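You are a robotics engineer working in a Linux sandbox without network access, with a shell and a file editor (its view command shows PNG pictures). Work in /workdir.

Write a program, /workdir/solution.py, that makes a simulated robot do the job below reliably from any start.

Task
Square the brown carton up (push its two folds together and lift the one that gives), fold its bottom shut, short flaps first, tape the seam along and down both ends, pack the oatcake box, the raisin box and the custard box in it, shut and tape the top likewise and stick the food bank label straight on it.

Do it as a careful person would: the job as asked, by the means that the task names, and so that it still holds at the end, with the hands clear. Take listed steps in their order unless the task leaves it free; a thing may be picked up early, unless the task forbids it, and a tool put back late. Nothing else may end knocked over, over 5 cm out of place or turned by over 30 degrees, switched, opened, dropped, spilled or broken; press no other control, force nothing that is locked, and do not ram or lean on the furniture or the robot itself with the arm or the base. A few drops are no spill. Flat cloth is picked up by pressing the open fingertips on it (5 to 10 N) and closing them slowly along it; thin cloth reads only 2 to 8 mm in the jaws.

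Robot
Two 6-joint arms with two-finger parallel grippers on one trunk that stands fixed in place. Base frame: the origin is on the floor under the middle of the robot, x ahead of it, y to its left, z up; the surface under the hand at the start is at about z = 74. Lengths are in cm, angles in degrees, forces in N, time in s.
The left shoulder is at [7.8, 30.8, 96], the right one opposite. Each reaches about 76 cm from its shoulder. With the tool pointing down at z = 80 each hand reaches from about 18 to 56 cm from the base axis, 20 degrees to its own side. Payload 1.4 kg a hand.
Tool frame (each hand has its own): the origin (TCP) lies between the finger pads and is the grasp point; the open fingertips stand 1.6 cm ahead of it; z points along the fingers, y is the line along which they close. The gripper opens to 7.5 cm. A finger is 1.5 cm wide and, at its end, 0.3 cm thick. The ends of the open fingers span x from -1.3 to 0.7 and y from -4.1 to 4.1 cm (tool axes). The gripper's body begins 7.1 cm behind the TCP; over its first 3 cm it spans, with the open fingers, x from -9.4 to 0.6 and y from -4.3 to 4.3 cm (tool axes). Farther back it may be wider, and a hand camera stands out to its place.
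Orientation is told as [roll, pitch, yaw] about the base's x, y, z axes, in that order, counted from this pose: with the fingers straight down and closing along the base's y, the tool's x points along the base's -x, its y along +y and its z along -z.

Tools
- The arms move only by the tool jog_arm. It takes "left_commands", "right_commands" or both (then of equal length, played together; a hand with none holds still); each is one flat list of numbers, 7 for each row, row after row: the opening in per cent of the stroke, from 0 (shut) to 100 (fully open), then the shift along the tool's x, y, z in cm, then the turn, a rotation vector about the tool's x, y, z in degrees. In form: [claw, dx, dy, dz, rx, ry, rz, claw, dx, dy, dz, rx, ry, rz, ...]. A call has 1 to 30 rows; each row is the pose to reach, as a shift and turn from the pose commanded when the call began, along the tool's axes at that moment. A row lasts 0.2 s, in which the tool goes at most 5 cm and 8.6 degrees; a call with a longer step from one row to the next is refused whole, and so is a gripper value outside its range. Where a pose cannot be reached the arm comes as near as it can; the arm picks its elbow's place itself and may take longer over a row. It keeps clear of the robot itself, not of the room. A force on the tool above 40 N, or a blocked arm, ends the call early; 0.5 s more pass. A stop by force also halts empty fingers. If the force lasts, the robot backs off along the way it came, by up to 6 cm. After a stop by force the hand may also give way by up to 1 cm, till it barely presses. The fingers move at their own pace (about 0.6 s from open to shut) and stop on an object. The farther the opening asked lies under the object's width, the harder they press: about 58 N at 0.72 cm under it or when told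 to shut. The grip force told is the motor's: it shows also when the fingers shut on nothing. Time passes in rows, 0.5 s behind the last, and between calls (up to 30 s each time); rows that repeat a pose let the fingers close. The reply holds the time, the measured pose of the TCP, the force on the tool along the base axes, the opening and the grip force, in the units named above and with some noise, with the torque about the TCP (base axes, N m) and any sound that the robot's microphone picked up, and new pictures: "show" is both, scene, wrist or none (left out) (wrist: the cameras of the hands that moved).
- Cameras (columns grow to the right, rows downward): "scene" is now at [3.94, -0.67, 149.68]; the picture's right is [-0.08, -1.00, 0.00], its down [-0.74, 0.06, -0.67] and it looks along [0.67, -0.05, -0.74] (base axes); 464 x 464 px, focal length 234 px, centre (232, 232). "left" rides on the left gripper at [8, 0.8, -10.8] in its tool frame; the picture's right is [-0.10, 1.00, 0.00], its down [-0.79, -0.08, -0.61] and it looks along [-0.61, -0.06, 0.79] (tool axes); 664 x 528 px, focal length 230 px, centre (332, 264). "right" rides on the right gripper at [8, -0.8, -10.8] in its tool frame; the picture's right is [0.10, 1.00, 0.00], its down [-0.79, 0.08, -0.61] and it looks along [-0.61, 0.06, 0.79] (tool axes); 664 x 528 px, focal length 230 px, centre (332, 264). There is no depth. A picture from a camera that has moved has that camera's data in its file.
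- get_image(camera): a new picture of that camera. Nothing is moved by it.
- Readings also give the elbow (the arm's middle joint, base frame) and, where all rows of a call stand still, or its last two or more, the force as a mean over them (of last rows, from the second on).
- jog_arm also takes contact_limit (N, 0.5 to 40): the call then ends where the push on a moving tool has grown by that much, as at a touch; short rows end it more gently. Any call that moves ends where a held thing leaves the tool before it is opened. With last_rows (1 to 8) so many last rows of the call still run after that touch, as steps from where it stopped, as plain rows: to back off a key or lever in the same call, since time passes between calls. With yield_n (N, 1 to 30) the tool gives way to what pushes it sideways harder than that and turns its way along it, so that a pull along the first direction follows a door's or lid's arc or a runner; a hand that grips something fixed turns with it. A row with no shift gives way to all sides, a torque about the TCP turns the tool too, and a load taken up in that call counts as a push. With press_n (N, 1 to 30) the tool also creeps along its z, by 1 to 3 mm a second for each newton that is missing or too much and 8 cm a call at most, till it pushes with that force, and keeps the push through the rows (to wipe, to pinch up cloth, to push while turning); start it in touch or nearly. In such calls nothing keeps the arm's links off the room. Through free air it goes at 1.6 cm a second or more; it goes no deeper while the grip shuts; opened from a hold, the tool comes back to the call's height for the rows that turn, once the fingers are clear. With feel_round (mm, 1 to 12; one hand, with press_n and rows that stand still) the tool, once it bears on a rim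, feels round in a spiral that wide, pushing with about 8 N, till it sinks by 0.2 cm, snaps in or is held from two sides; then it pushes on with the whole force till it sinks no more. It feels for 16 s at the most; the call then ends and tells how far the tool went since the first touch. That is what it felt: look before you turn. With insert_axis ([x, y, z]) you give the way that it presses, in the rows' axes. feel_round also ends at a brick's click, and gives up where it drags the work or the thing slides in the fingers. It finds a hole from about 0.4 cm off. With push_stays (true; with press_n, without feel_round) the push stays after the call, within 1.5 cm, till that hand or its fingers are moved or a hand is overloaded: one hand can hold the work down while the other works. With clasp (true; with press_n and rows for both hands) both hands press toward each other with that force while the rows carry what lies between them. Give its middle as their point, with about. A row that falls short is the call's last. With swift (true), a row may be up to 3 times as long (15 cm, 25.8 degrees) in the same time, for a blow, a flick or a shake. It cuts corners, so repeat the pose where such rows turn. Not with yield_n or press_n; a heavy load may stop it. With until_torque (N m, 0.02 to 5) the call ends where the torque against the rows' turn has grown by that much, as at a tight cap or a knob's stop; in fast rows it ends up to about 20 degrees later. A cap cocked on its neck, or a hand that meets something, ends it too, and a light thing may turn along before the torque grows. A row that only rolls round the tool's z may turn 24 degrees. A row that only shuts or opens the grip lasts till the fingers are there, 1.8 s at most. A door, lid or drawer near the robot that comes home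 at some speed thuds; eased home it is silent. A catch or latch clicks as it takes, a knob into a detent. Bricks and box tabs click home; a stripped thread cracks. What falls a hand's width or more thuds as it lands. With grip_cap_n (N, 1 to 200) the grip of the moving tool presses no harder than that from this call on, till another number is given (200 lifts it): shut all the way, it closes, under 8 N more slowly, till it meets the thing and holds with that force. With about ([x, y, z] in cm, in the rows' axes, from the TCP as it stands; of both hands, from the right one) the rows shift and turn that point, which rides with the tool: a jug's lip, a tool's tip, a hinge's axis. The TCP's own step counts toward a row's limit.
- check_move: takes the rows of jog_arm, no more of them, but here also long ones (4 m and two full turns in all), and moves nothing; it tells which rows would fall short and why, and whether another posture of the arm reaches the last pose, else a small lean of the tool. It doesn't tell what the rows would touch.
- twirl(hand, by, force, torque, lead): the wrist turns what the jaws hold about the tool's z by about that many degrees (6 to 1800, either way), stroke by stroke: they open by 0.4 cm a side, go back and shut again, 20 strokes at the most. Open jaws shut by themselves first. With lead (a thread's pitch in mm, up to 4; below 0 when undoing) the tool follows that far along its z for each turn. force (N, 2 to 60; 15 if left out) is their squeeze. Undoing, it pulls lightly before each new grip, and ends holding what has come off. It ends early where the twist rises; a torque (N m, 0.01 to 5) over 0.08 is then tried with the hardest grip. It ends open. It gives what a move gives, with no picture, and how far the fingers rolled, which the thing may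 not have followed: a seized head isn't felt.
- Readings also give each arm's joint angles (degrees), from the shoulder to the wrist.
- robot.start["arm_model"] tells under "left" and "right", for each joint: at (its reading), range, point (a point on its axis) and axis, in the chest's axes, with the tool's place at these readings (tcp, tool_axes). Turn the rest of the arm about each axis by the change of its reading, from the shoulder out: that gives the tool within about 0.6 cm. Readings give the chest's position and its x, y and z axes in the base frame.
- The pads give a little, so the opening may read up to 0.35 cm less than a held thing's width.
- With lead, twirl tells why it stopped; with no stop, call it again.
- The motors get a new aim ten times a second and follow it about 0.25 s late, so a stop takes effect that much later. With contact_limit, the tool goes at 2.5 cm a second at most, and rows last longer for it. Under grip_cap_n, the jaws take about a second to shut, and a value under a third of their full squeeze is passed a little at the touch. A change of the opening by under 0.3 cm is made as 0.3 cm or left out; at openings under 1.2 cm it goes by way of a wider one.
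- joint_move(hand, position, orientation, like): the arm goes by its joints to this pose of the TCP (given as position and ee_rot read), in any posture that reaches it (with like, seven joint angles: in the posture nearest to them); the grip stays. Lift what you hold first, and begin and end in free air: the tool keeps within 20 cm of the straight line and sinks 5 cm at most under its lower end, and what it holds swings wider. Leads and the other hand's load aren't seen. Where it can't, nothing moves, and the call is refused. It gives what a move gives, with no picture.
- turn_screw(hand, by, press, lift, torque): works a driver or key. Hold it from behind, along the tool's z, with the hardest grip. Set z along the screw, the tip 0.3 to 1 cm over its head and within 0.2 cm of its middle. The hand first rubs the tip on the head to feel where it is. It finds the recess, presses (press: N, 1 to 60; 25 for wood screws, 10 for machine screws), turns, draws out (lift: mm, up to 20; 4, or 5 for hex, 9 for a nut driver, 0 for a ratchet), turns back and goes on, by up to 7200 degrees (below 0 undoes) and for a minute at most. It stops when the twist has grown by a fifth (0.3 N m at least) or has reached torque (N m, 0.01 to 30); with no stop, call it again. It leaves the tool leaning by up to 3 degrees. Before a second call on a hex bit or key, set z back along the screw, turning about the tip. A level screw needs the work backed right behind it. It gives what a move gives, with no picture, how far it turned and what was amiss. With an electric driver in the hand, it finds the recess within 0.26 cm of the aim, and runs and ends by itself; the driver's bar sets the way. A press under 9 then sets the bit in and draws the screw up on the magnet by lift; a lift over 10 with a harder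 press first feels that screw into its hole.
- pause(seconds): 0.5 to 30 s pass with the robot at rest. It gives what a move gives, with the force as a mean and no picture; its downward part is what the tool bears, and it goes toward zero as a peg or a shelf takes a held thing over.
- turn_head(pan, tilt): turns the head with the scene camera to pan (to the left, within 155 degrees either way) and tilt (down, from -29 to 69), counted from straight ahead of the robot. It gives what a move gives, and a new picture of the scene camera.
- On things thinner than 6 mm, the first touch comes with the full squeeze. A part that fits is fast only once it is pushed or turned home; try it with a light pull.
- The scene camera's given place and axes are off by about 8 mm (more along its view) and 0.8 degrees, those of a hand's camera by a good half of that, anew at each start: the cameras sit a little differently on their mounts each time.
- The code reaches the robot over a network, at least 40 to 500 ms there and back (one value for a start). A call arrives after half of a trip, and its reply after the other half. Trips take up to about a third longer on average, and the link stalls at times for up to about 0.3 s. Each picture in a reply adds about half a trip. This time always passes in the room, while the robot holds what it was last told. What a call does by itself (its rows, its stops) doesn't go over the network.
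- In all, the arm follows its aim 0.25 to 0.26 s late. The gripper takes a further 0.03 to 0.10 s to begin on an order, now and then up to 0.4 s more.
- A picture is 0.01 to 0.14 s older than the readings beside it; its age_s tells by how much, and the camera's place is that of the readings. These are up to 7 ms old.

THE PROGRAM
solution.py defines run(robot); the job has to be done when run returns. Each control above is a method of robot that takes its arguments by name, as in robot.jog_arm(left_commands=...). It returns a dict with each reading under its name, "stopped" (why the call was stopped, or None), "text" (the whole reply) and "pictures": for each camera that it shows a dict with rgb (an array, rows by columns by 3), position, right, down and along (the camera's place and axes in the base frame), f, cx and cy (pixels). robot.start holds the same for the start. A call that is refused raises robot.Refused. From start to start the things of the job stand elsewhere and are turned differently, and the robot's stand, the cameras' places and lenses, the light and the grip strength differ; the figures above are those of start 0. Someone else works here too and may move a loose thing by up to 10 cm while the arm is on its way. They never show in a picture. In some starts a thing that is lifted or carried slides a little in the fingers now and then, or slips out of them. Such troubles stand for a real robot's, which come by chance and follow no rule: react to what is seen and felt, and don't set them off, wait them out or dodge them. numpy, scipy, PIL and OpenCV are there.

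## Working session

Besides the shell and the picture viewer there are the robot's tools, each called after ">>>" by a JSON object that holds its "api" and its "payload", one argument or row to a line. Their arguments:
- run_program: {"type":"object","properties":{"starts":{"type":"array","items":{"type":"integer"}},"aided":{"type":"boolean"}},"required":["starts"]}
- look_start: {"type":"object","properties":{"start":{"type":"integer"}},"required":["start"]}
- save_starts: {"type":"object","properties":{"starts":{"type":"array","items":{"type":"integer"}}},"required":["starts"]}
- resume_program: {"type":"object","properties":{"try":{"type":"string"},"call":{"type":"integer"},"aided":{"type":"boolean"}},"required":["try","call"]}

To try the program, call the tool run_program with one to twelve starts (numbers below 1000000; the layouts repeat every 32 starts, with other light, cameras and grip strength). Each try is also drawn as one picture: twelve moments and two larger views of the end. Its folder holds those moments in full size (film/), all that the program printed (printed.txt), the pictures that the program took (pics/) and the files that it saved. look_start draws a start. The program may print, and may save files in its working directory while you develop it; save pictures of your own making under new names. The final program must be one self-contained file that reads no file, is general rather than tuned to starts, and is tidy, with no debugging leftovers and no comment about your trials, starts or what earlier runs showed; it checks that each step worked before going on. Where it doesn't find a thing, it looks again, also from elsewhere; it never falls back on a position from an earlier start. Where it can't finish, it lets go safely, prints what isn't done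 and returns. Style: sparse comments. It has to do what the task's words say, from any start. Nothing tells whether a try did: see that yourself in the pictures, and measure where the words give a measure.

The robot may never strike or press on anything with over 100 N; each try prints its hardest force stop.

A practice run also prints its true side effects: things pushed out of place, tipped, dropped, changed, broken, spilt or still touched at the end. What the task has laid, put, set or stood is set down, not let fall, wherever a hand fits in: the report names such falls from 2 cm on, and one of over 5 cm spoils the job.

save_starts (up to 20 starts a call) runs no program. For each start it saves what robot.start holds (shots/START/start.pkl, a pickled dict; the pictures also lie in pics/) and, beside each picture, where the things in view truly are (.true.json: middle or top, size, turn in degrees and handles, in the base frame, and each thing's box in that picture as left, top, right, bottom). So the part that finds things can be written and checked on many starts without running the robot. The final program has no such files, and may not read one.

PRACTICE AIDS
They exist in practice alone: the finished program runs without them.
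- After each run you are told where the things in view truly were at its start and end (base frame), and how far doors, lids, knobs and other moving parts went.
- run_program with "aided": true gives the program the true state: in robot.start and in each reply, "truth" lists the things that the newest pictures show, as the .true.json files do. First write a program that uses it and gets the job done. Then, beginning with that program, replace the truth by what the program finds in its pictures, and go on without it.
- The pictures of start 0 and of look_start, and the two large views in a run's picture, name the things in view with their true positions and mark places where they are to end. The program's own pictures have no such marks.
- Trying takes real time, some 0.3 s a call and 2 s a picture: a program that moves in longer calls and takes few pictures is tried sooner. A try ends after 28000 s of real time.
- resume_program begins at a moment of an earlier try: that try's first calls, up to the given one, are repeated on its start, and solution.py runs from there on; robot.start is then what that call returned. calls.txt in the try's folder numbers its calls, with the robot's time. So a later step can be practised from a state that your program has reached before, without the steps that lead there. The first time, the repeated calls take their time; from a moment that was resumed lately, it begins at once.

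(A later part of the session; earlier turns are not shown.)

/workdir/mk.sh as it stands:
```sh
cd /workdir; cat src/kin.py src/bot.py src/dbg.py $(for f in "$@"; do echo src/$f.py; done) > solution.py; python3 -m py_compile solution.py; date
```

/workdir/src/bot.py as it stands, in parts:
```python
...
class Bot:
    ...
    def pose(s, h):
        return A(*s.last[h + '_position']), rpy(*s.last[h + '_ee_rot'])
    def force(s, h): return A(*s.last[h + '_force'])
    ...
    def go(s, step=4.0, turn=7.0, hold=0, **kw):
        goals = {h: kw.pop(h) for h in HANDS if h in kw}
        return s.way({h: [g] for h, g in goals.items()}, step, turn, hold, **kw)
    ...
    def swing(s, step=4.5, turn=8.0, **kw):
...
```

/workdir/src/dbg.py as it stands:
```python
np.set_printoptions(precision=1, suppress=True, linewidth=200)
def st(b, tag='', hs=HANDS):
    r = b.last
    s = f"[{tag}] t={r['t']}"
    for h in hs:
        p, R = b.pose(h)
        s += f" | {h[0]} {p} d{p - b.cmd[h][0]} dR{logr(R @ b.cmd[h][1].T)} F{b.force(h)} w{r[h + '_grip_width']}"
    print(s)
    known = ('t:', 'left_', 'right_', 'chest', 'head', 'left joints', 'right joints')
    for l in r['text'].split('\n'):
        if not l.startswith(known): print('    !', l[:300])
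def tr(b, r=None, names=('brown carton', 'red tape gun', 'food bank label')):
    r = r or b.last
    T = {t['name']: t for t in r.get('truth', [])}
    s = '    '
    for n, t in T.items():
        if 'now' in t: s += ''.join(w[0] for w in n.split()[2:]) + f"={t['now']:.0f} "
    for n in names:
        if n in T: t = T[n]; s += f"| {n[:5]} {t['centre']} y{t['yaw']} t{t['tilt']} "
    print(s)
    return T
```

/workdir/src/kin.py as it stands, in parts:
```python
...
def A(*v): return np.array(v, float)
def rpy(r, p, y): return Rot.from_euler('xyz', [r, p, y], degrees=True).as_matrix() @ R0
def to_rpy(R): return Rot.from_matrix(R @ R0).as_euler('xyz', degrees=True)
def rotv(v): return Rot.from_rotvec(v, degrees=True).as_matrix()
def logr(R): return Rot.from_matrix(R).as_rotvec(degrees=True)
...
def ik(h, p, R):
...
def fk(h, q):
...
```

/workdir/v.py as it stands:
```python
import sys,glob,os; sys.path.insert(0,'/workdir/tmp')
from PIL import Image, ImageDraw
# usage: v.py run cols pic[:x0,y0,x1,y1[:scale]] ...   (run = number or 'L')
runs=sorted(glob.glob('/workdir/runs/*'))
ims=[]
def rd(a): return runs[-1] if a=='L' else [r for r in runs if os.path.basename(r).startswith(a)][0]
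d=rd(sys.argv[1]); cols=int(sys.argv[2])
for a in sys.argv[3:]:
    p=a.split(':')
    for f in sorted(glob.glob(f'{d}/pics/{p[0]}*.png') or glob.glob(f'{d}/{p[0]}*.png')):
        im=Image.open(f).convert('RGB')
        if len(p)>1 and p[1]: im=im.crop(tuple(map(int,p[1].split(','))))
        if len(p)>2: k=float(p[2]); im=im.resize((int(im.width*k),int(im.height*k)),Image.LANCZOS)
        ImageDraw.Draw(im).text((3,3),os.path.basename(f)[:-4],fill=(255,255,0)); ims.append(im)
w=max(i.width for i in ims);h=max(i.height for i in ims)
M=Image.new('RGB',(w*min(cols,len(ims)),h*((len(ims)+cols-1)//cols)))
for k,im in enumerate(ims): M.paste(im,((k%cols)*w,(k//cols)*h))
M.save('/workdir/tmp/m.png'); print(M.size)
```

```bash
cd /workdir; cat > src/exp2.py <<'E'
TIP = 1.6
def tip(p, R, c=None):
    return (A(*p) - TIP * R[:, 2], R) if c is None else (A(*p) - TIP * R[:, 2], R, c)
def run(robot):
    b = Bot(robot)
    T = tr(b)
    c = A(*T['brown carton']['centre'])
    yl, yr, x = c[1] + 11, c[1] - 26, c[0]
    RL, RR = rotv([-35, 0, 0]) @ rpy(0, -10, 0), rotv([25, 0, 0]) @ rpy(0, -25, 0)
    b.swing(left=tip((x, yl + 2, 84), RL, 0), right=tip((x, yr - 1.5, 84), RR, 0)); st(b, 'above')
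    b.go(left=tip((x, yl + 2, 73.2), RL), right=tip((x, yr - 1.5, 73.4), RR), step=1.5, hold=2); st(b, 'down')
    for d, z in ((1, 73.4), (4, 73.8), (7, 74.2), (10, 74.6), (13, 75.5), (13, 78), (13, 82)):
        b.go(left=tip((x, yl - d * .6, 73.2), rotv([-d, 0, 0]) @ RL), right=tip((x - d * .3, yr + d, z), rotv([d * 1.2, d * .5, 0]) @ RR), step=0.6, hold=1, show='both' if d in (7, 13) and z < 76 else 'scene'); st(b, (d, z)); tr(b, names=['brown carton'])
E
sh mk.sh exp2
```

```text
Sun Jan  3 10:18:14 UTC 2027
```

>>> {"api": "run_program", "payload": {
  "starts": [13],
  "aided": true
}}

```text
start 13: the program ran to its end; ended at 31 s after 9 calls; force stops 2, the hardest at 40 N; side effects: wj carton left is still touched; picture: runs/006_start13/film.png
truly, at the start (base frame, cm): brown carton middle [42.0, -17.5, 74.2], turned -90.0 degrees; oatcake box middle [28.8, 11.6, 76.0], turned -104.0 degrees; brown carton inside top [37.5, -17.5, 81.8], turned -90.0 degrees; raisin box middle [41.0, 5.0, 75.8], turned -94.0 degrees; custard box middle [51.6, 9.0, 76.1], turned 53.0 degrees; food bank label middle [64.0, -5.0, 81.5], turned -90.0 degrees; brown carton front bottom flap middle [33.1, -17.5, 74.2], turned to 0.0 degrees (shut 90.0, open 0.0); brown carton left bottom flap middle [33.5, -14.0, 74.8], turned to 0.0 degrees (shut 90.0, open 0.0); brown carton back bottom flap middle [33.1, -32.5, 75.1], turned to 0.0 degrees (shut 90.0, open 0.0); brown carton left wall middle [42.0, -14.0, 74.8], turned to 2.0 degrees (shut 90.0, open 0.0); brown carton back wall middle [42.0, -32.5, 75.1], turned to 178.0 degrees (shut 90.0, open 0.0); brown carton left top flap middle [50.5, -14.0, 74.8], turned to 0.0 degrees (shut 90.0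, open 0.0); brown carton front top flap middle [50.9, -17.5, 74.2], turned to 0.0 degrees (shut 90.0, open 0.0); brown carton back top flap middle [50.9, -32.5, 75.1], turned to 0.0 degrees (shut 90.0, open 0.0); label feeder middle [66.6, -5.0, 77.7], turned -90.0 degrees; red tape gun middle [48.4, -54.6, 76.9], turned 10.0 degrees
truly, at the end (base frame, cm): brown carton middle [43.4, -22.4, 74.2], turned -89.0 degrees; oatcake box middle [28.8, 11.6, 76.0], turned -104.0 degrees; brown carton inside top [38.9, -22.5, 81.8], turned -89.0 degrees; raisin box middle [41.0, 5.0, 75.8], turned -94.0 degrees; custard box middle [51.6, 9.0, 76.1], turned 53.0 degrees; food bank label middle [64.0, -5.0, 81.5], turned -90.0 degrees; brown carton left wall middle [43.3, -18.9, 74.8], turned to 2.0 degrees (shut 90.0, open 0.0); brown carton left top flap middle [51.8, -18.7, 74.8], turned to 0.0 degrees (shut 90.0, open 0.0); brown carton left bottom flap middle [34.8, -19.0, 74.8], turned to 0.0 degrees (shut 90.0, open 0.0); brown carton back bottom flap middle [34.8, -37.5, 75.1], turned to 0.1 degrees (shut 90.0, open 0.0); brown carton front top flap middle [52.3, -22.2, 74.2], turned to 0.0 degrees (shut 90.0, open 0.0); brown carton front bottom flap middle [34.5, -22.5, 74.2], turned to 0.0 degrees (shut 90.0, open 0.0); brown carton back wall middle [43.7, -37.3, 75.1], turned to 178.0 degrees (shut 90.0, open 0.0); brown carton back top flap middle [52.6, -37.2, 75.1], turned to 0.1 degrees (shut 90.0, open 0.0); label feeder middle [66.6, -5.0, 77.7], turned -90.0 degrees; red tape gun middle [48.4, -54.8, 76.9], turned 9.0 degrees
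truly, parts that move: brown carton front bottom flap turns from 90 (shut) to 0 (open) degrees: 0 at the start, 0 to 0 on the way, 0 at the end; brown carton left bottom flap turns from 90 (shut) to 0 (open) degrees: 0 at the start, 0 to 0 on the way, 0 at the end; brown carton back bottom flap turns from 90 (shut) to 0 (open) degrees: 0 at the start, 0 to 0.1 on the way, 0.1 at the end; brown carton left wall turns from 90 (shut) to 0 (open) degrees: 2 at the start, 2 to 2 on the way, 2 at the end; brown carton back wall turns from 90 (shut) to 0 (open) degrees: 178 at the start, 178 to 178 on the way, 178 at the end; brown carton left top flap turns from 90 (shut) to 0 (open) degrees: 0 at the start, 0 to 0 on the way, 0 at the end; brown carton front top flap turns from 90 (shut) to 0 (open) degrees: 0 at the start, 0 to 0 on the way, 0 at the end; brown carton back top flap turns from 90 (shut) to 0 (open) degrees: 0 at the start, 0 to 0.1 on the way, 0.1 at the end
w=178 lbf=0 bbf=0 ftf=0 fbf=0 btf=0 | brown [42.0, -17.5, 74.2] y-90.0 t0 
[(4, 73.8)] t=9.8 | l [42.1 -6.5 75.6] d[0.4 1.4 1.2] dR[1.4 0.5 0.5] F[-3.9  9.8  9.3] w0.0 | r [ 41.5 -44.2  75.3] d[ 1.3 -3.9  0.2] dR[-7.  -3.5 -1.5] F[ 0.7 -9.8  3.4] w0.0
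    lw=2 bw=178 ltf=0 lbf=0 bbf=0 ftf=0 btf=0 fbf=0 | brown [42.0, -18.0, 74.2] y-90.0 t0 
[(7, 74.2)] t=12.3 | l [42.1 -6.7 75.6] d[0.4 3.  1.2] dR[3.8 2.1 1.2] F[-6.2 16.4 12.4] w0.0 | r [ 41.7 -44.   75.3] d[ 2.4 -6.7 -0.2] dR[-13.   -6.   -2.5] F[  0.3 -15.    1.6] w0.0
    rw=2 lw=2 rbf=-0 bw=178 ltf=0 lbf=0 bbf=0 btf=0 fbf=0 | brown [42.1, -18.0, 74.2] y-90.0 t0 
[(10, 74.6)] t=15.2 | l [42.4 -7.1 75.5] d[0.7 4.3 1.2] dR[4.9 4.2 2. ] F[-7.3 23.  18.8] w0.0 | r [ 42.6 -44.   75.3] d[ 4.1 -9.6 -0.5] dR[-20.8  -9.   -4.3] F[  1.5 -19.7  -0.3] w0.0
    rw=2 lw=2 rbf=-0 bw=178 ltf=0 lbf=0 bbf=0 btf=0 fbf=0 | brown [42.6, -18.4, 74.2] y-89.0 t0 
STOP stopped in row 6 (left hand): the force on the tool passed its limit at 40 N (the readings are from after the stop); the commanded pose is now the measured one []
[(13, 75.5)] t=17.4 | l [42.1 -6.5 75.5] d[0. 0. 0.] dR[0. 0. 0.] F[ 2.8 -0.4 -0.3] w0.0 | r [ 43.7 -45.4  76.2] d[0. 0. 0.] dR[0. 0. 0.] F[-1.2  0.3  1.5] w0.0
    ! stops so far: 1, the hardest at 40 N
    ! stopped in row 6 (left hand): the force on the tool passed its limit at 40 N (the readings are from after the stop); the commanded pose is now the measured one
    rw=2 lw=2 rbf=-0 bw=178 lbf=0 ltf=0 bbf=0 btf=0 fbf=0 | brown [42.9, -18.6, 74.2] y-88.0 t0 
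STOP stopped in row 24 (left hand): the force on the tool passed its limit at 40 N (the readings are from after the stop); the commanded pose is now the measured one []
[(13, 78)] t=23.5 | l [42.1 -7.  75.5] d[0. 0. 0.] dR[0. 0. 0.] F[ 1.7 -0.1  1.2] w0.0 | r [ 44.1 -45.6  79.5] d[0. 0. 0.] dR[0. 0. 0.] F[-0.8  0.5  2.1] w0.0
    ! stops so far: 2, the hardest at 40 N
    ! stopped in row 24 (left hand): the force on the tool passed its limit at 40 N (the readings are from after the stop); the commanded pose is now the measured one
    lw=2 rw=2 lbf=0 ltf=0 bw=178 rbf=-0 fbf=-0 btf=0 bbf=0 | brown [43.1, -19.0, 74.2] y-89.0 t0 
[(13, 82)] t=30.2 | l [ 43.1 -14.2  76.2] d[ 1.3 -1.1  1.9] dR[-3.2 -3.2  0.1] F[-1.1  0.8  3. ] w0.0 | r [ 36.9 -30.6  84.2] d[-0.6  0.9  1. ] dR[4.4 1.4 0.8] F[ 1.  -0.7 -1.4] w0.0
    ! stops so far: 2, the hardest at 40 N
    lw=2 ltf=0 lbf=0 bbf=0 fbf=0 bw=178 rbf=-0 rw=2 btf=0 | brown [43.4, -22.4, 74.2] y-89.0 t0
```

```bash
cd /workdir; ls runs/006_start13/pics | grep png | tr '\n' ' '; python3 v.py L 2 005_left:230,60,430,300:3.5 005_right:230,60,430,300:3.5
```

```text
000_left.png 000_right.png 000_scene.png 004_scene.png 005_scene.png 006_left.png 006_right.png 006_scene.png 007_scene.png 008_left.png 008_right.png 008_scene.png 009_scene.png 010_scene.png Traceback (most recent call last):
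  File "/workdir/v.py", line 15, in <module>
    w=max(i.width for i in ims);h=max(i.height for i in ims)
ValueError: max() iterable argument is empty
```

View /workdir/tmp/m.png

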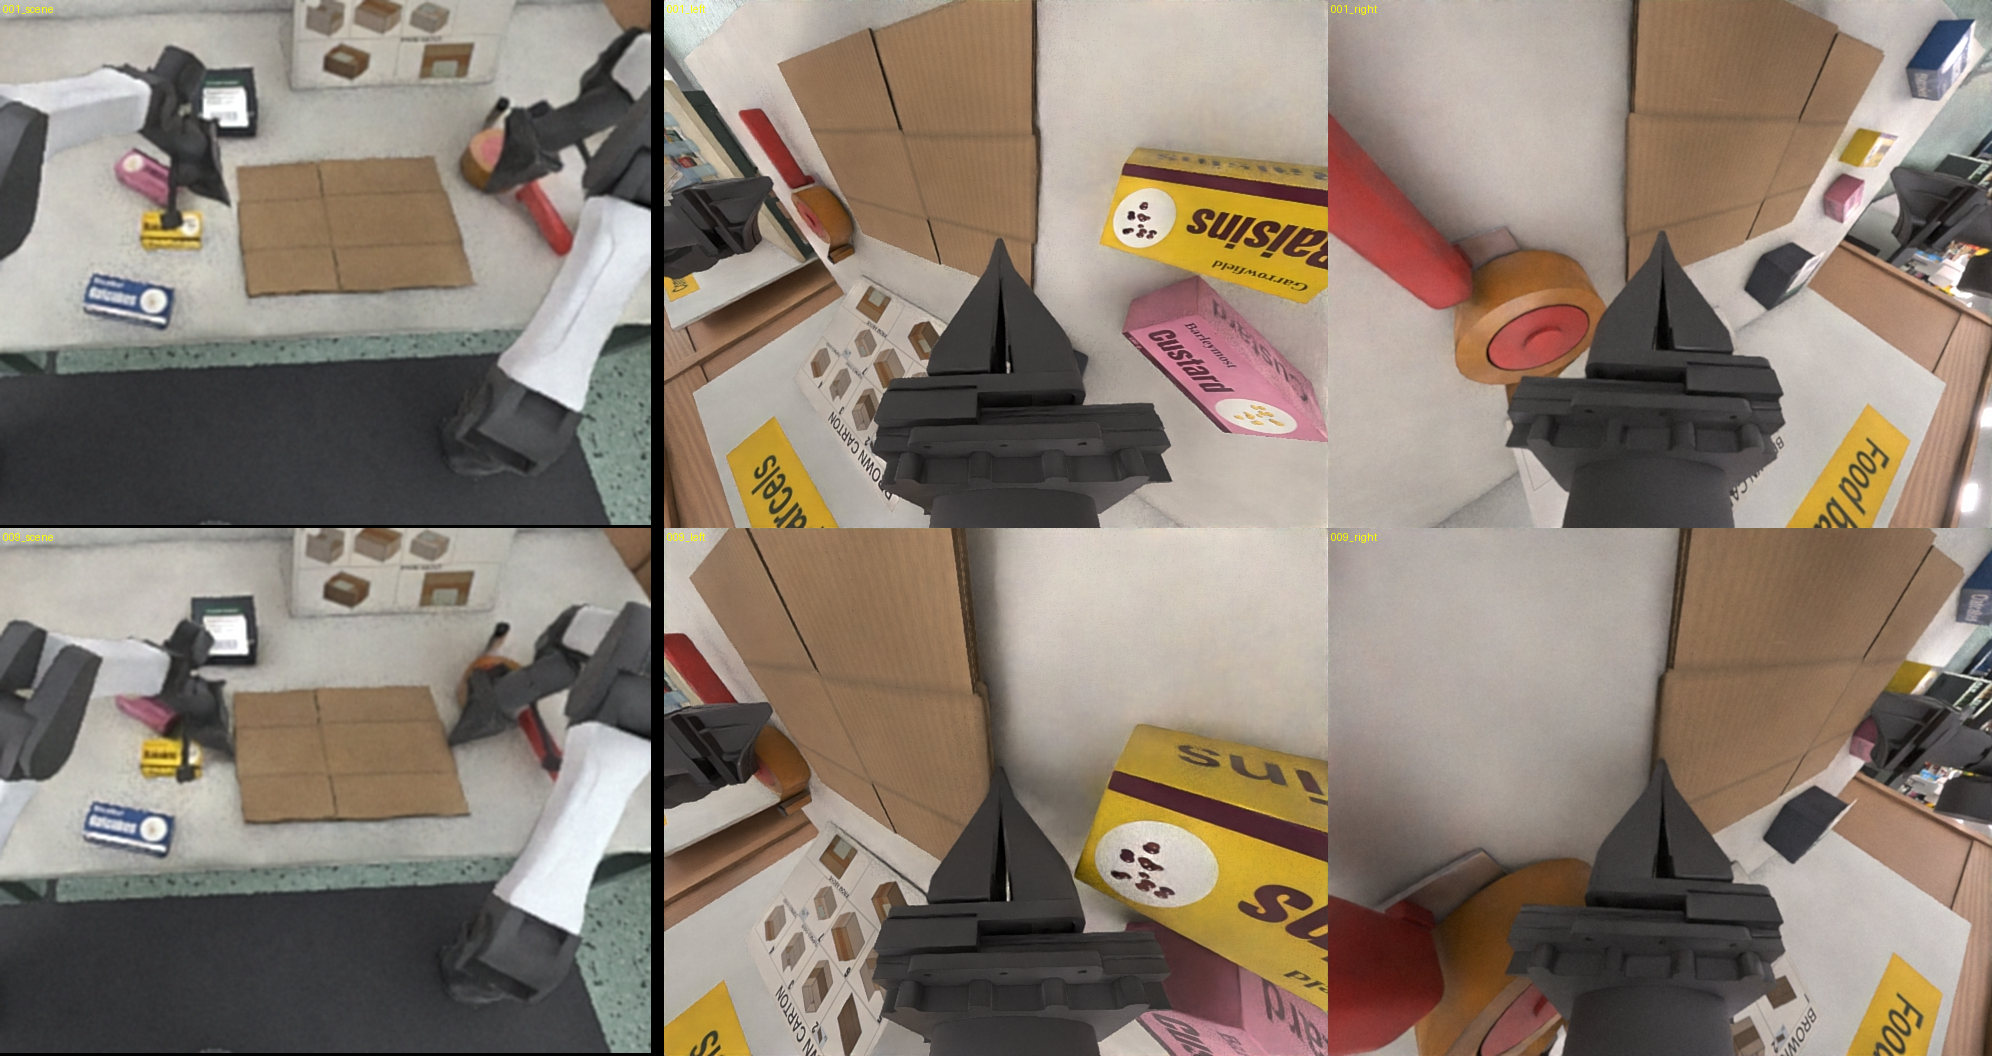

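```bash
cd /workdir; python3 v.py L 2 006_left:230,60,430,300:3 006_right:230,60,430,300:3
```

```text
(1200, 720)
```

View /workdir/tmp/m.png

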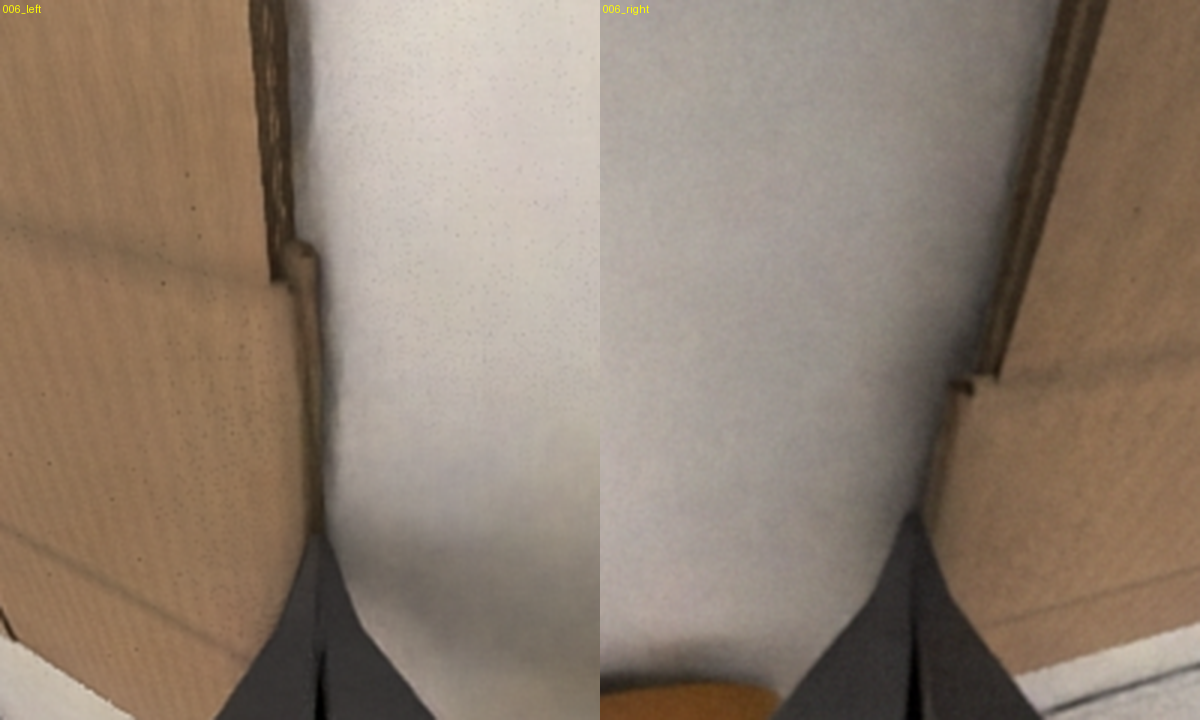

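```bash
cd /workdir; cat >> src/kin.py <<'E'

def jacobian(h, q):
    p, R, _ = fk(h, q)
    J = np.zeros((6, 6))
    for i in range(6):
        p2, R2, _ = fk(h, q + 0.01 * np.eye(6)[i])
        J[:, i] = np.r_[(p2 - p) / 100, np.radians(logr(R2 @ R.T))] / np.radians(0.01)
    return J

STIFF = A(80, 80, 80, 10, 10, 10)
def loaded(h, p, R, f, at=None):
    q = ik(h, p, R)[0]
    m = np.cross(((p if at is None else at) - p) / 100, f)
    return fk(h, q + np.degrees(jacobian(h, q).T @ np.r_[f, m] / STIFF))[:2]
E
cat >> src/dbg.py <<'E'
import pickle
LOG = []
_play = Bot.play
def play(s, paths, **kw):
    r = _play(s, paths, **kw)
    LOG.append(({k: v for k, v in r.items() if k != 'pictures'}, dict(s.cmd)))
    pickle.dump(LOG, open('log.pkl', 'wb'))
    return r
Bot.play = play
E
cat > src/exp2.py <<'E'
TIP = 1.6
def tip(h, p, R, f=(0, 0, 0)):
    return (*loaded(h, A(*p) - TIP * R[:, 2], R, A(*f), A(*p)), 0)
def run(robot):
    b = Bot(robot)
    T = tr(b)
    c = A(*T['brown carton']['centre'])
    yl, yr, x = c[1] + 11.4, c[1] - 26.4, c[0]
    RL, RR = rotv([-15, 0, 0]) @ rpy(0, -15, 0), rotv([25, 0, 0]) @ rpy(0, -25, 0)
    b.swing(left=tip('left', (x, yl + 2, 84), RL), right=tip('right', (x, yr - 1.5, 84), RR))
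    b.go(left=tip('left', (x, yl + 1, 73.5), RL), right=tip('right', (x, yr - 1, 73.5), RR), step=1.5, hold=2); st(b, 'down')
    for f, z, ro in ((5, 73.5, 0), (10, 74.5, 0), (12, 77, 10), (18, 78, 20), (24, 78, 20), (30, 78, 20), (30, 81, 25)):
        b.go(left=tip('left', (x, yl, 74), RL, (0, -f * .7, -8)), right=tip('right', (x, yr, z), rotv([ro, 0, 0]) @ RR, (0, f, f * (74.3 - z) / 37)), step=1, turn=3, hold=1, show='scene'); st(b, (f, z)); tr(b, names=['brown carton'])
        if b.last['stopped']: break
E
sh mk.sh exp2
```

```text
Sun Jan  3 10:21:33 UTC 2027
```

>>> {"api": "run_program", "payload": {
  "starts": [13],
  "aided": true
}}

```text
start 13: the program ran to its end; ended at 20 s after 9 calls; force stops 0; side effects: wj carton right is still touched; wj carton left is still touched; picture: runs/007_start13/film.png
truly, at the start (base frame, cm): brown carton middle [42.0, -17.5, 74.2], turned -90.0 degrees; oatcake box middle [28.8, 11.6, 76.0], turned -104.0 degrees; brown carton inside top [37.5, -17.5, 81.8], turned -90.0 degrees; raisin box middle [41.0, 5.0, 75.8], turned -94.0 degrees; custard box middle [51.6, 9.0, 76.1], turned 53.0 degrees; food bank label middle [64.0, -5.0, 81.5], turned -90.0 degrees; brown carton front bottom flap middle [33.1, -17.5, 74.2], turned to 0.0 degrees (shut 90.0, open 0.0); brown carton left bottom flap middle [33.5, -14.0, 74.8], turned to 0.0 degrees (shut 90.0, open 0.0); brown carton back bottom flap middle [33.1, -32.5, 75.1], turned to 0.0 degrees (shut 90.0, open 0.0); brown carton left wall middle [42.0, -14.0, 74.8], turned to 2.0 degrees (shut 90.0, open 0.0); brown carton back wall middle [42.0, -32.5, 75.1], turned to 178.0 degrees (shut 90.0, open 0.0); brown carton left top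 flap middle [50.5, -14.0, 74.8], turned to 0.0 degrees (shut 90.0, open 0.0); brown carton front top flap middle [50.9, -17.5, 74.2], turned to 0.0 degrees (shut 90.0, open 0.0); brown carton back top flap middle [50.9, -32.5, 75.1], turned to 0.0 degrees (shut 90.0, open 0.0); label feeder middle [66.6, -5.0, 77.7], turned -90.0 degrees; red tape gun middle [48.4, -54.6, 76.9], turned 10.0 degrees
truly, at the end (base frame, cm): brown carton middle [41.0, -18.4, 79.0], turned -93.0 degrees; oatcake box middle [28.8, 11.6, 76.0], turned -104.0 degrees; brown carton inside top [36.8, -14.7, 85.9], turned -93.0 degrees; raisin box middle [41.0, 5.0, 75.8], turned -94.0 degrees; custard box middle [51.6, 9.0, 76.1], turned 53.0 degrees; food bank label middle [64.0, -5.0, 81.5], turned -90.0 degrees; brown carton right wall middle [40.1, -34.9, 87.4], turned to 2.0 degrees (shut 90.0, open 0.0); brown carton back wall middle [40.3, -31.4, 86.5], turned to 178.0 degrees (shut 90.0, open 0.0); brown carton right bottom flap middle [31.6, -34.3, 87.5], turned to -0.0 degrees (shut 90.0, open 0.0); brown carton left wall middle [41.2, -14.9, 78.1], turned to 2.0 degrees (shut 90.0, open 0.0); brown carton back bottom flap middle [31.4, -30.9, 86.5], turned to 0.0 degrees (shut 90.0, open 0.0); brown carton right top flap middle [48.6, -35.3, 87.4], turned to -0.0 degrees (shut 90.0, open 0.0); brown carton left bottom flap middle [32.8, -14.4, 78.1], turned to 0.0 degrees (shut 90.0, open 0.0); brown carton back top flap middle [49.2, -31.9, 86.4], turned to 0.0 degrees (shut 90.0, open 0.0); brown carton left top flap middle [49.7, -15.4, 78.0], turned to 0.0 degrees (shut 90.0, open 0.0); brown carton front bottom flap middle [32.2, -17.8, 79.1], turned to -0.0 degrees (shut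 90.0, open 0.0)
truly, parts that move: brown carton front bottom flap turns from 90 (shut) to 0 (open) degrees: 0 at the start, 0 to 0 on the way, -0 at the end; brown carton left bottom flap turns from 90 (shut) to 0 (open) degrees: 0 at the start, 0 to 0 on the way, 0 at the end; brown carton back bottom flap turns from 90 (shut) to 0 (open) degrees: 0 at the start, 0 to 0 on the way, 0 at the end; brown carton left wall turns from 90 (shut) to 0 (open) degrees: 2 at the start, 2 to 2 on the way, 2 at the end; brown carton back wall turns from 90 (shut) to 0 (open) degrees: 178 at the start, 178 to 178 on the way, 178 at the end; brown carton left top flap turns from 90 (shut) to 0 (open) degrees: 0 at the start, 0 to 0 on the way, 0 at the end; brown carton front top flap turns from 90 (shut) to 0 (open) degrees: 0 at the start, 0 to 0.3 on the way, 0.3 at the end; brown carton back top flap turns from 90 (shut) to 0 (open) degrees: 0 at the start, 0 to 0 on the way, 0 at the end
    fbf=0 lbf=0 bbf=0 lw=2 bw=178 ltf=0 ftf=0 btf=0 | brown [42.0, -17.5, 74.2] y-90.0 t0 | red t [48.4, -54.6, 76.9] y10.0 t0 | food  [64.0, -5.0, 81.5] y-90.0 t0 
[down] t=5.3 | l [41.9 -4.6 75.8] d[0.3 0.1 0.8] dR[ 0.2 -0.6  0.1] F[-0.7  0.6  1.5] w0.0 | r [ 41.3 -46.   75.3] d[-0.  -0.5  0.5] dR[-0.8 -0.2  0. ] F[ 0.3 -0.1  0.7] w0.0
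[(5, 73.5)] t=7.4 | l [41.8 -4.7 75.7] d[2.  0.9 2.5] dR[ 0.  -3.1  1.1] F[-2.8  7.8  9.5] w0.0 | r [ 41.  -43.   75.3] d[ 0.7 -1.5  0.2] dR[-2.6 -1.7 -0.4] F[ 1.6 -4.   0.4] w0.0
    lw=2 bw=178 lbf=0 ltf=0 bbf=0 fbf=0 btf=0 ftf=0 | brown [42.0, -16.5, 74.2] y-91.0 t0 
[(10, 74.5)] t=9.4 | l [41.8 -4.8 75.7] d[1.7 3.1 1.5] dR[ 4.8 -1.7  2.3] F[-2.  11.5  9.3] w0.0 | r [ 40.5 -42.   75.4] d[ 1.4 -3.2 -1.1] dR[-7.2 -3.5 -0.5] F[ 0.6 -7.4 -3.2] w0.0
    lw=2 lbf=0 ltf=0 bw=178 bbf=0 fbf=0 ftf=0 btf=0 | brown [42.0, -15.6, 74.2] y-91.0 t0 
[(12, 77)] t=11.5 | l [41.8 -4.9 75.7] d[1.7 4.  1. ] dR[ 6.8 -1.   2.7] F[ 1.2 10.4 10. ] w0.0 | r [ 40.2 -41.9  78.6] d[ 1.  -3.3 -0.8] dR[-8.6 -3.9  0. ] F[-2.5 -3.5  1.2] w0.0
    lw=2 lbf=0 ltf=0 bw=178 fbf=0 bbf=0 ftf=0 btf=0 | brown [41.9, -15.6, 75.2] y-92.0 t5 
[(18, 78)] t=14.0 | l [41.1 -7.9 75.8] d[ 0.9  3.7 -0.5] dR[ 7.4 -0.5  2.3] F[-3.5  9.5  5.1] w0.0 | r [ 39.2 -38.6  81. ] d[ 0.3 -1.3 -0.2] dR[-2.9 -2.  -0.4] F[ 0.7 -7.5  0.3] w0.0
    bw=178 lw=2 bbf=0 lbf=0 ltf=0 btf=0 fbf=0 ftf=0 | brown [41.0, -18.4, 77.7] y-93.0 t19 
[(24, 78)] t=16.1 | l [41.1 -8.1 75.9] d[ 0.9  6.2 -2.2] dR[12.9  0.8  4.2] F[-0.6 12.8  3.8] w0.0 | r [ 38.9 -37.4  82.8] d[ 0.7 -2.2  0.5] dR[-2.5 -3.4 -2.2] F[-1.1 -9.9  3. ] w0.0
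    bw=178 lw=2 bbf=0 lbf=0 ltf=0 btf=0 fbf=0 ftf=0 | brown [41.0, -18.2, 78.1] y-93.0 t21 
[(30, 78)] t=18.1 | l [41.1 -8.2 75.9] d[ 1.2  8.6 -4.1] dR[18.2  1.9  6.3] F[-2.9 18.7  5.3] w0.0 | r [ 38.6 -36.1  84.8] d[ 1.  -2.8  1.3] dR[-1.1 -3.2 -4.9] F[ -2.6 -15.2   6.5] w0.0
    bw=178 lw=2 bbf=0 lbf=0 btf=0 ltf=0 fbf=-0 ftf=0 | brown [40.9, -18.0, 78.6] y-94.0 t24 
[(30, 81)] t=20.1 | l [41.1 -8.7 76. ] d[ 1.2  8.2 -4.1] dR[17.   1.9  6. ] F[-2. 17.  2.] w0.0 | r [ 38.5 -36.   86.2] d[ 0.4 -1.3  1. ] dR[ 0.1 -1.2 -3.2] F[-3.1 -4.   4.2] w0.0
    bw=178 lw=2 bbf=0 lbf=0 btf=0 ltf=0 fbf=-0 ftf=0 | brown [41.0, -18.4, 79.0] y-93.0 t26
```

```bash
cd /workdir; cat > tmp/t3.py <<'E'
import sys,pickle,glob; sys.path.insert(0,'src')
from kin import *
np.set_printoptions(precision=2,suppress=True,linewidth=150)
L=pickle.load(open(sorted(glob.glob('runs/*/log.pkl'))[-1],'rb'))
for h in ('left','right'):
  for r,cmd in L:
    q=np.array(r[h+'_joint angles'])[[0,1,3,4,5,6]]
    qc=ik(h,*cmd[h])[0]
    t=jacobian(h,q).T@np.r_[r[h+'_force'],r[h+'_wrist_torque']]
    print(h,'dq',qc-q,'tau',-t,'k',-t/np.radians(qc-q))
E
python3 tmp/t3.py
```

```text
left dq [ 0.02  0.91 -0.59 -0.94 -0.85  0.21] tau [-0.01 -0.63 -2.16 -1.75 -0.03  0.28] k [-18.45 -39.81 208.6  106.6    2.11  74.19]
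left dq [ 0.17  1.1   0.24 -0.99 -0.51  0.2 ] tau [-0.05  0.48  0.01 -0.19  0.04  0.03] k [-15.9   24.76   3.39  10.77  -5.03   9.73]
left dq [ 1.59  3.41 -0.06 -1.1  -1.8   1.09] tau [ 1.79  3.06 -0.09 -1.21 -0.33  0.26] k [64.59 51.41 83.05 63.12 10.52 13.65]
left dq [ 2.39  2.94 -0.29 -4.7  -4.27  1.85] tau [ 3.36  2.63 -0.77 -1.63 -0.89  0.46] k [ 80.41  51.16 153.23  19.86  11.93  14.33]
left dq [ 2.75  2.6   0.06 -6.52 -5.3   2.2 ] tau [ 4.08  3.53  0.5  -0.94 -1.08  0.41] k [ 84.89  77.89 465.04   8.23  11.67  10.61]
left dq [ 1.84  1.56 -1.19 -5.48 -5.28  2.13] tau [ 2.    0.62 -1.89 -1.8  -0.57  0.39] k [62.33 22.9  90.67 18.82  6.18 10.38]
left dq [ 2.82  1.13 -1.84 -9.25 -8.26  3.07] tau [ 4.21  0.03 -2.23 -1.85 -1.18  0.53] k [85.59  1.46 69.2  11.47  8.22  9.92]
left dq [  3.9    0.69  -2.5  -13.11 -11.13   4.1 ] tau [ 5.49 -0.5  -3.98 -3.18 -1.67  0.74] k [ 80.54 -41.36  91.26  13.92   8.6   10.4 ]
left dq [  3.8    0.49  -2.5  -12.01 -10.13   4.  ] tau [ 5.16 -1.81 -4.3  -3.02 -1.7   0.79] k [  77.76 -212.59   98.75   14.42    9.63   11.27]
right dq [-0.07  1.04 -1.01 -0.4  -0.98 -0.29] tau [-0.48 -0.29 -1.46 -1.12  0.12 -0.18] k [372.28 -15.68  82.23 158.74  -7.19  34.62]
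right dq [ 0.52  1.    0.11 -0.87 -0.49  0.71] tau [-0.02  0.3   0.23  0.05  0.   -0.  ] k [ -2.54  17.03 122.35  -3.18  -0.25  -0.16]
right dq [ 0.91  0.52  0.79  0.98 -1.22  0.71] tau [ 1.18  0.93  1.55  0.84 -0.43  0.2 ] k [ 73.99 103.23 111.44  49.31  20.28  16.16]
right dq [ 1.6  -0.35  0.96  5.17 -4.32  1.55] tau [ 2.48 -0.04  1.41  1.16 -1.09  0.42] k [88.71  6.24 83.92 12.89 14.51 15.42]
right dq [ 1.76  1.22  0.67  4.93 -5.02  1.77] tau [ 1.53  0.52  0.31  0.07 -0.52  0.15] k [49.75 24.67 26.28  0.81  5.96  4.73]
right dq [ 1.25  0.75  0.45  1.56 -1.39  0.75] tau [ 2.25  0.68  1.44  0.59 -0.21  0.15] k [103.43  52.42 184.95  21.64   8.77  11.51]
right dq [ 2.7   1.29  1.36  0.8  -0.4   0.73] tau [ 3.08  1.4   1.59  0.21 -0.03  0.13] k [65.58 62.06 66.67 15.05  4.77 10.54]
right dq [ 3.94  1.93  1.68  0.13  1.18 -0.5 ] tau [ 4.86  2.41  2.17 -0.19  0.2  -0.05] k [ 70.7   71.34  74.09 -81.14   9.6    6.22]
right dq [ 2.23  1.46  0.32 -0.31  1.11 -0.66] tau [ 1.41  1.1   0.17 -0.64  0.09 -0.05] k [ 36.35  42.89  31.53 118.22   4.68   4.69]
```

```bash
cd /workdir; cat > src/exp2.py <<'E'
TIP = 1.6
def tip(h, p, R, f=(0, 0, 0)):
    return (*loaded(h, A(*p) - TIP * R[:, 2], R, A(*f), A(*p)), 0)
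def tp(b, h):
    p, R = b.pose(h); return p + TIP * R[:, 2]
def run(robot):
    b = Bot(robot)
    T = tr(b)
    c = A(*T['brown carton']['centre'])
    yl, yr, x = c[1] + 11.4, c[1] - 26.4, c[0]
    RL, RR = rotv([-20, 0, 0]) @ rpy(0, -15, 0), rotv([15, 0, 0]) @ rpy(0, -20, 0)
    b.swing(left=tip('left', (x, yl + 2, 84), RL), right=tip('right', (x, yr - 1.5, 84), RR))
    b.go(left=tip('left', (x, yl + 1, 73.5), RL), right=tip('right', (x, yr - 1, 73.5), RR), step=1.5, hold=2); st(b, 'down')
    for f, z in ((5, 73.5), (10, 73.8), (15, 74.2), (20, 74.5), (20, 75.5), (25, 75.5), (28, 75.5), (31, 75.5), (31, 77)):
        l, r = tp(b, 'left'), tp(b, 'right')
        m = (l[1] + r[1]) / 2 - (yl + yr) / 2
        b.go(left=tip('left', (x, l[1] - m * .5, 74), RL, (0, -f * .9, -4)), right=tip('right', (x, r[1] - m * .5, z), RR, (0, f, 0)), step=1.5, turn=4, hold=1, show='scene' if f > 15 else 'none'); st(b, (f, z)); tr(b, names=['brown carton'])
        print(tp(b, 'left'), tp(b, 'right'), to_rpy(b.pose('left')[1]), to_rpy(b.pose('right')[1]))
        if b.last['stopped']: break
    robot.get_image(camera='left'); robot.get_image(camera='right')
E
sh mk.sh exp2
```

```text
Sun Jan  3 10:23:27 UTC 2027
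```

>>> {"api": "run_program", "payload": {
  "starts": [13],
  "aided": true
}}

```text
start 13: the program ran to its end; ended at 22 s after 13 calls; force stops 1, the hardest at 40 N; side effects: none; picture: runs/008_start13/film.png
truly, at the start (base frame, cm): brown carton middle [42.0, -17.5, 74.2], turned -90.0 degrees; oatcake box middle [28.8, 11.6, 76.0], turned -104.0 degrees; brown carton inside top [37.5, -17.5, 81.8], turned -90.0 degrees; raisin box middle [41.0, 5.0, 75.8], turned -94.0 degrees; custard box middle [51.6, 9.0, 76.1], turned 53.0 degrees; food bank label middle [64.0, -5.0, 81.5], turned -90.0 degrees; brown carton front bottom flap middle [33.1, -17.5, 74.2], turned to 0.0 degrees (shut 90.0, open 0.0); brown carton left bottom flap middle [33.5, -14.0, 74.8], turned to 0.0 degrees (shut 90.0, open 0.0); brown carton back bottom flap middle [33.1, -32.5, 75.1], turned to 0.0 degrees (shut 90.0, open 0.0); brown carton left wall middle [42.0, -14.0, 74.8], turned to 2.0 degrees (shut 90.0, open 0.0); brown carton back wall middle [42.0, -32.5, 75.1], turned to 178.0 degrees (shut 90.0, open 0.0); brown carton left top flap middle [50.5, -14.0, 74.8], turned to 0.0 degrees (shut 90.0, open 0.0); brown carton front top flap middle [50.9, -17.5, 74.2], turned to 0.0 degrees (shut 90.0, open 0.0); brown carton back top flap middle [50.9, -32.5, 75.1], turned to 0.0 degrees (shut 90.0, open 0.0); label feeder middle [66.6, -5.0, 77.7], turned -90.0 degrees; red tape gun middle [48.4, -54.6, 76.9], turned 10.0 degrees
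truly, at the end (base frame, cm): brown carton middle [42.5, -18.0, 74.2], turned -88.0 degrees; oatcake box middle [28.8, 11.6, 76.0], turned -104.0 degrees; brown carton inside top [38.0, -18.2, 81.9], turned -88.0 degrees; raisin box middle [41.0, 5.0, 75.8], turned -94.0 degrees; custard box middle [51.6, 9.0, 76.1], turned 53.0 degrees; food bank label middle [64.0, -5.0, 81.5], turned -90.0 degrees; brown carton right wall middle [43.1, -36.6, 74.4], turned to 2.0 degrees (shut 90.0, open 0.0); brown carton left wall middle [42.3, -14.5, 74.8], turned to 2.0 degrees (shut 90.0, open 0.0); brown carton back wall middle [43.0, -33.0, 75.1], turned to 178.0 degrees (shut 90.0, open 0.0); brown carton right bottom flap middle [34.6, -36.8, 74.4], turned to 0.1 degrees (shut 90.0, open 0.0); brown carton left bottom flap middle [33.9, -14.8, 74.8], turned to 0.0 degrees (shut 90.0, open 0.0); brown carton left top flap middle [50.8, -14.2, 74.8], turned to 0.1 degrees (shut 90.0, open 0.0); brown carton back bottom flap middle [34.1, -33.3, 75.1], turned to 0.1 degrees (shut 90.0, open 0.0); red tape gun middle [48.4, -54.6, 76.9], turned 10.0 degrees; brown carton back top flap middle [51.8, -32.7, 75.1], turned to 0.1 degrees (shut 90.0, open 0.0); brown carton front bottom flap middle [33.6, -18.3, 74.2], turned to 0.3 degrees (shut 90.0, open 0.0)
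truly, parts that move: brown carton front bottom flap turns from 90 (shut) to 0 (open) degrees: 0 at the start, 0 to 0.3 on the way, 0.3 at the end; brown carton left bottom flap turns from 90 (shut) to 0 (open) degrees: 0 at the start, 0 to 0 on the way, 0 at the end; brown carton back bottom flap turns from 90 (shut) to 0 (open) degrees: 0 at the start, 0 to 0.1 on the way, 0.1 at the end; brown carton left wall turns from 90 (shut) to 0 (open) degrees: 2 at the start, 2 to 2 on the way, 2 at the end; brown carton back wall turns from 90 (shut) to 0 (open) degrees: 178 at the start, 178 to 178 on the way, 178 at the end; brown carton left top flap turns from 90 (shut) to 0 (open) degrees: 0 at the start, 0 to 0.1 on the way, 0.1 at the end; brown carton front top flap turns from 90 (shut) to 0 (open) degrees: 0 at the start, 0 to 0 on the way, -0 at the end; brown carton back top flap turns from 90 (shut) to 0 (open) degrees: 0 at the start, 0 to 0.1 on the way, 0.1 at the end
9 | l [41.1 -6.4 75.9] d[ 0.6  9.8 -5. ] dR[19.5  4.9  6.2] F[-5.1 21.7  4.2] w0.0 | r [ 41.4 -42.6  75.8] d[  4.2 -10.5  -1.8] dR[-23.1 -10.5  -1.4] F[ -0.5 -19.5  -0.8] w0.0
    lw=2 lbf=0 bw=178 ltf=0 bbf=0 fbf=0 ftf=0 btf=0 | brown [42.3, -17.0, 74.3] y-90.0 t0 
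[41.5 -7.  74.5] [ 41.9 -42.1  74.4] [-21.3 -12.9   4.1] [ 18.  -19.3  -5.3]
[(20, 75.5)] t=13.4 | l [41.1 -6.4 75.9] d[ 0.6  9.9 -5. ] dR[19.7  4.9  6.2] F[-4.7 23.8  6.6] w0.0 | r [ 41.7 -42.5  76.8] d[  4.4 -10.6  -1.8] dR[-23.8 -11.1  -1.5] F[  2.1 -20.8  -1.3] w0.0
    lw=2 lbf=0 bw=178 ltf=0 bbf=0 fbf=0 ftf=0 btf=0 | brown [42.4, -17.0, 74.5] y-89.0 t2 
[41.5 -7.  74.5] [ 42.2 -42.1  75.3] [-21.2 -12.9   4.1] [ 17.3 -20.1  -5. ]
[(25, 75.5)] t=15.2 | l [41.1 -6.6 76. ] d[ 1.1 12.2 -7.2] dR[25.2  6.   8.8] F[-2.7 25.5  2.8] w0.0 | r [ 41.6 -42.2  76.8] d[  5.4 -12.6  -2.7] dR[-29.3 -13.8  -1.3] F[  1.2 -25.4  -1.2] w0.0
    lw=2 lbf=0 bw=178 ltf=0 bbf=0 fbf=0 ftf=0 btf=0 | brown [42.4, -17.0, 74.6] y-89.0 t2 
[41.5 -7.1 74.6] [ 42.2 -41.8  75.4] [-21.4 -13.    4.1] [ 17.8 -19.8  -5.3]
[(28, 75.5)] t=17.0 | l [41.1 -6.7 76. ] d[ 1.5 13.6 -8.6] dR[28.5  6.6 10.4] F[-2.4 29.6  6. ] w0.0 | r [ 41.6 -42.1  76.9] d[  6.1 -14.   -3.3] dR[-32.5 -15.7  -1.3] F[  0.4 -24.9   0.3] w0.0
    lw=2 lbf=0 bw=178 ltf=0 bbf=0 fbf=0 ftf=0 btf=0 | brown [42.4, -17.0, 74.6] y-89.0 t2 
[41.5 -7.2 74.6] [ 42.2 -41.7  75.5] [-21.5 -13.1   4. ] [ 18.1 -19.9  -5.5]
[(31, 75.5)] t=18.7 | l [41.1 -6.8 76.1] d[  2.1  14.9 -10.1] dR[31.8  7.3 12.2] F[-5.  33.8  6. ] w0.0 | r [ 41.8 -42.   77.1] d[  6.8 -15.2  -3.9] dR[-35.9 -17.8  -1.1] F[  1.9 -31.4   1.2] w0.0
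    lw=2 lbf=0 bw=178 ltf=0 bbf=0 fbf=0 ftf=0 btf=0 | brown [42.4, -17.0, 74.7] y-89.0 t3 
[41.5 -7.3 74.6] [ 42.4 -41.6  75.6] [-21.6 -13.    4. ] [ 18.2 -20.1  -5.6]
STOP stopped in row 3 (left hand): the force on the tool passed its limit at 40 N (the readings are from after the stop); the commanded pose is now the measured one []
[(31, 77)] t=20.4 | l [40.8 -5.7 76. ] d[0. 0. 0.] dR[0. 0. 0.] F[-1.2  2.   1.5] w0.0 | r [ 42.9 -43.7  78. ] d[0. 0. 0.] dR[0. 0. 0.] F[-0.6 -0.5  1.2] w0.0
    ! stops so far: 1, the hardest at 40 N
    ! stopped in row 3 (left hand): the force on the tool passed its limit at 40 N (the readings are from after the stop); the commanded pose is now the measured one
    lw=2 bw=178 lbf=0 ltf=0 bbf=0 btf=0 fbf=0 ftf=-0 | brown [42.5, -18.0, 74.2] y-88.0 t0 
[41.1 -6.2 74.5] [ 43.5 -43.4  76.5] [-17.8 -13.4   2.7] [ 12.4 -22.8  -3. ]
```

```bash
cd /workdir; cat > src/exp2.py <<'E'
TIP = 1.6
def tip(h, p, R, f=(0, 0, 0), c=0, dy=0):
    return (*loaded(h, A(*p) - TIP * R[:, 2] - dy * R[:, 1], R, A(*f), A(*p)), c)
def tp(b, h, dy=0):
    p, R = b.pose(h); return p + TIP * R[:, 2] + dy * R[:, 1]
def run(robot):
    b = Bot(robot)
    T = tr(b)
    c = A(*T['brown carton']['centre'])
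    yl, yr, x = c[1] + 11.4, c[1] - 26.4, c[0]
    RL, RR = rotv([-20, 0, 0]) @ rpy(0, -15, 0), rotv([5, 0, 0]) @ rpy(0, -20, 0)
    b.swing(left=tip('left', (x, yl + 2, 84), RL), right=tip('right', (x, yr - 1.5, 84), RR))
    b.go(left=tip('left', (x, yl + 1, 73.5), RL), right=tip('right', (x, yr - 1, 73.5), RR), step=1.5, hold=2)
    for f, z in ((5, 73.5), (12, 73.8), (16, 75.5), (22, 76), (28, 76), (28, 79), (10, 74), (0, 74)):
        l, r = tp(b, 'left'), tp(b, 'right')
        m = (l[1] + r[1]) / 2 - (yl + yr) / 2
        b.go(left=tip('left', (x, l[1] - m * .5, z), RL, (0, -f, 0)), right=tip('right', (x, r[1] - m * .5, 74), RR, (0, f, -2)), step=1.5, turn=4, hold=1, show='scene' if f > 20 else 'none')
        print(f, z, tp(b, 'left'), tp(b, 'right'), b.force('left'), b.force('right'), end=''); tr(b, names=['brown carton'])
    b.go(left=tip('left', (x, yl + 2, 84), RL), right=tip('right', (x, yr - 1.5, 84), RR), show='scene')
    T = tr(b); c = A(*T['brown carton']['centre'])
    yl, yr, x = c[1] + 11.4, c[1] - 26.4, c[0]
    RL, RR = rotv([-20, 0, 0]) @ rpy(0, -15, 0), rotv([20, 0, 0]) @ rpy(0, -25, 0)
    L = lambda p, f=(0, 0, 0): tip('left', p, RL, f, 100, 3.75)
    R = lambda p, f=(0, 0, 0): tip('right', p, RR, f, 100, -3.75)
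    b.go(left=L((x, yl + 1.5, 84)), right=R((x, yr - 1.5, 84)))
    b.go(left=L((x, yl + 1.5, 73.5)), right=R((x, yr - 1.5, 73.5)), step=1.5, hold=2)
    for f, z in ((5, 73.5), (12, 73.8), (16, 75.5), (22, 76), (27, 76), (27, 79)):
        l, r = tp(b, 'left', 3.75), tp(b, 'right', -3.75)
        m = (l[1] + r[1]) / 2 - (yl + yr) / 2
        b.go(left=L((x, l[1] - m * .5, 74), (0, -f, -2)), right=R((x, r[1] - m * .5, z), (0, f, 0)), step=1.5, turn=4, hold=1, show='scene' if f > 15 else 'none')
        print(f, z, tp(b, 'left', 3.75), tp(b, 'right', -3.75), b.force('left'), b.force('right'), end=''); tr(b, names=['brown carton'])
E
sh mk.sh exp2
```

```text
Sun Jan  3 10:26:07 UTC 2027
```

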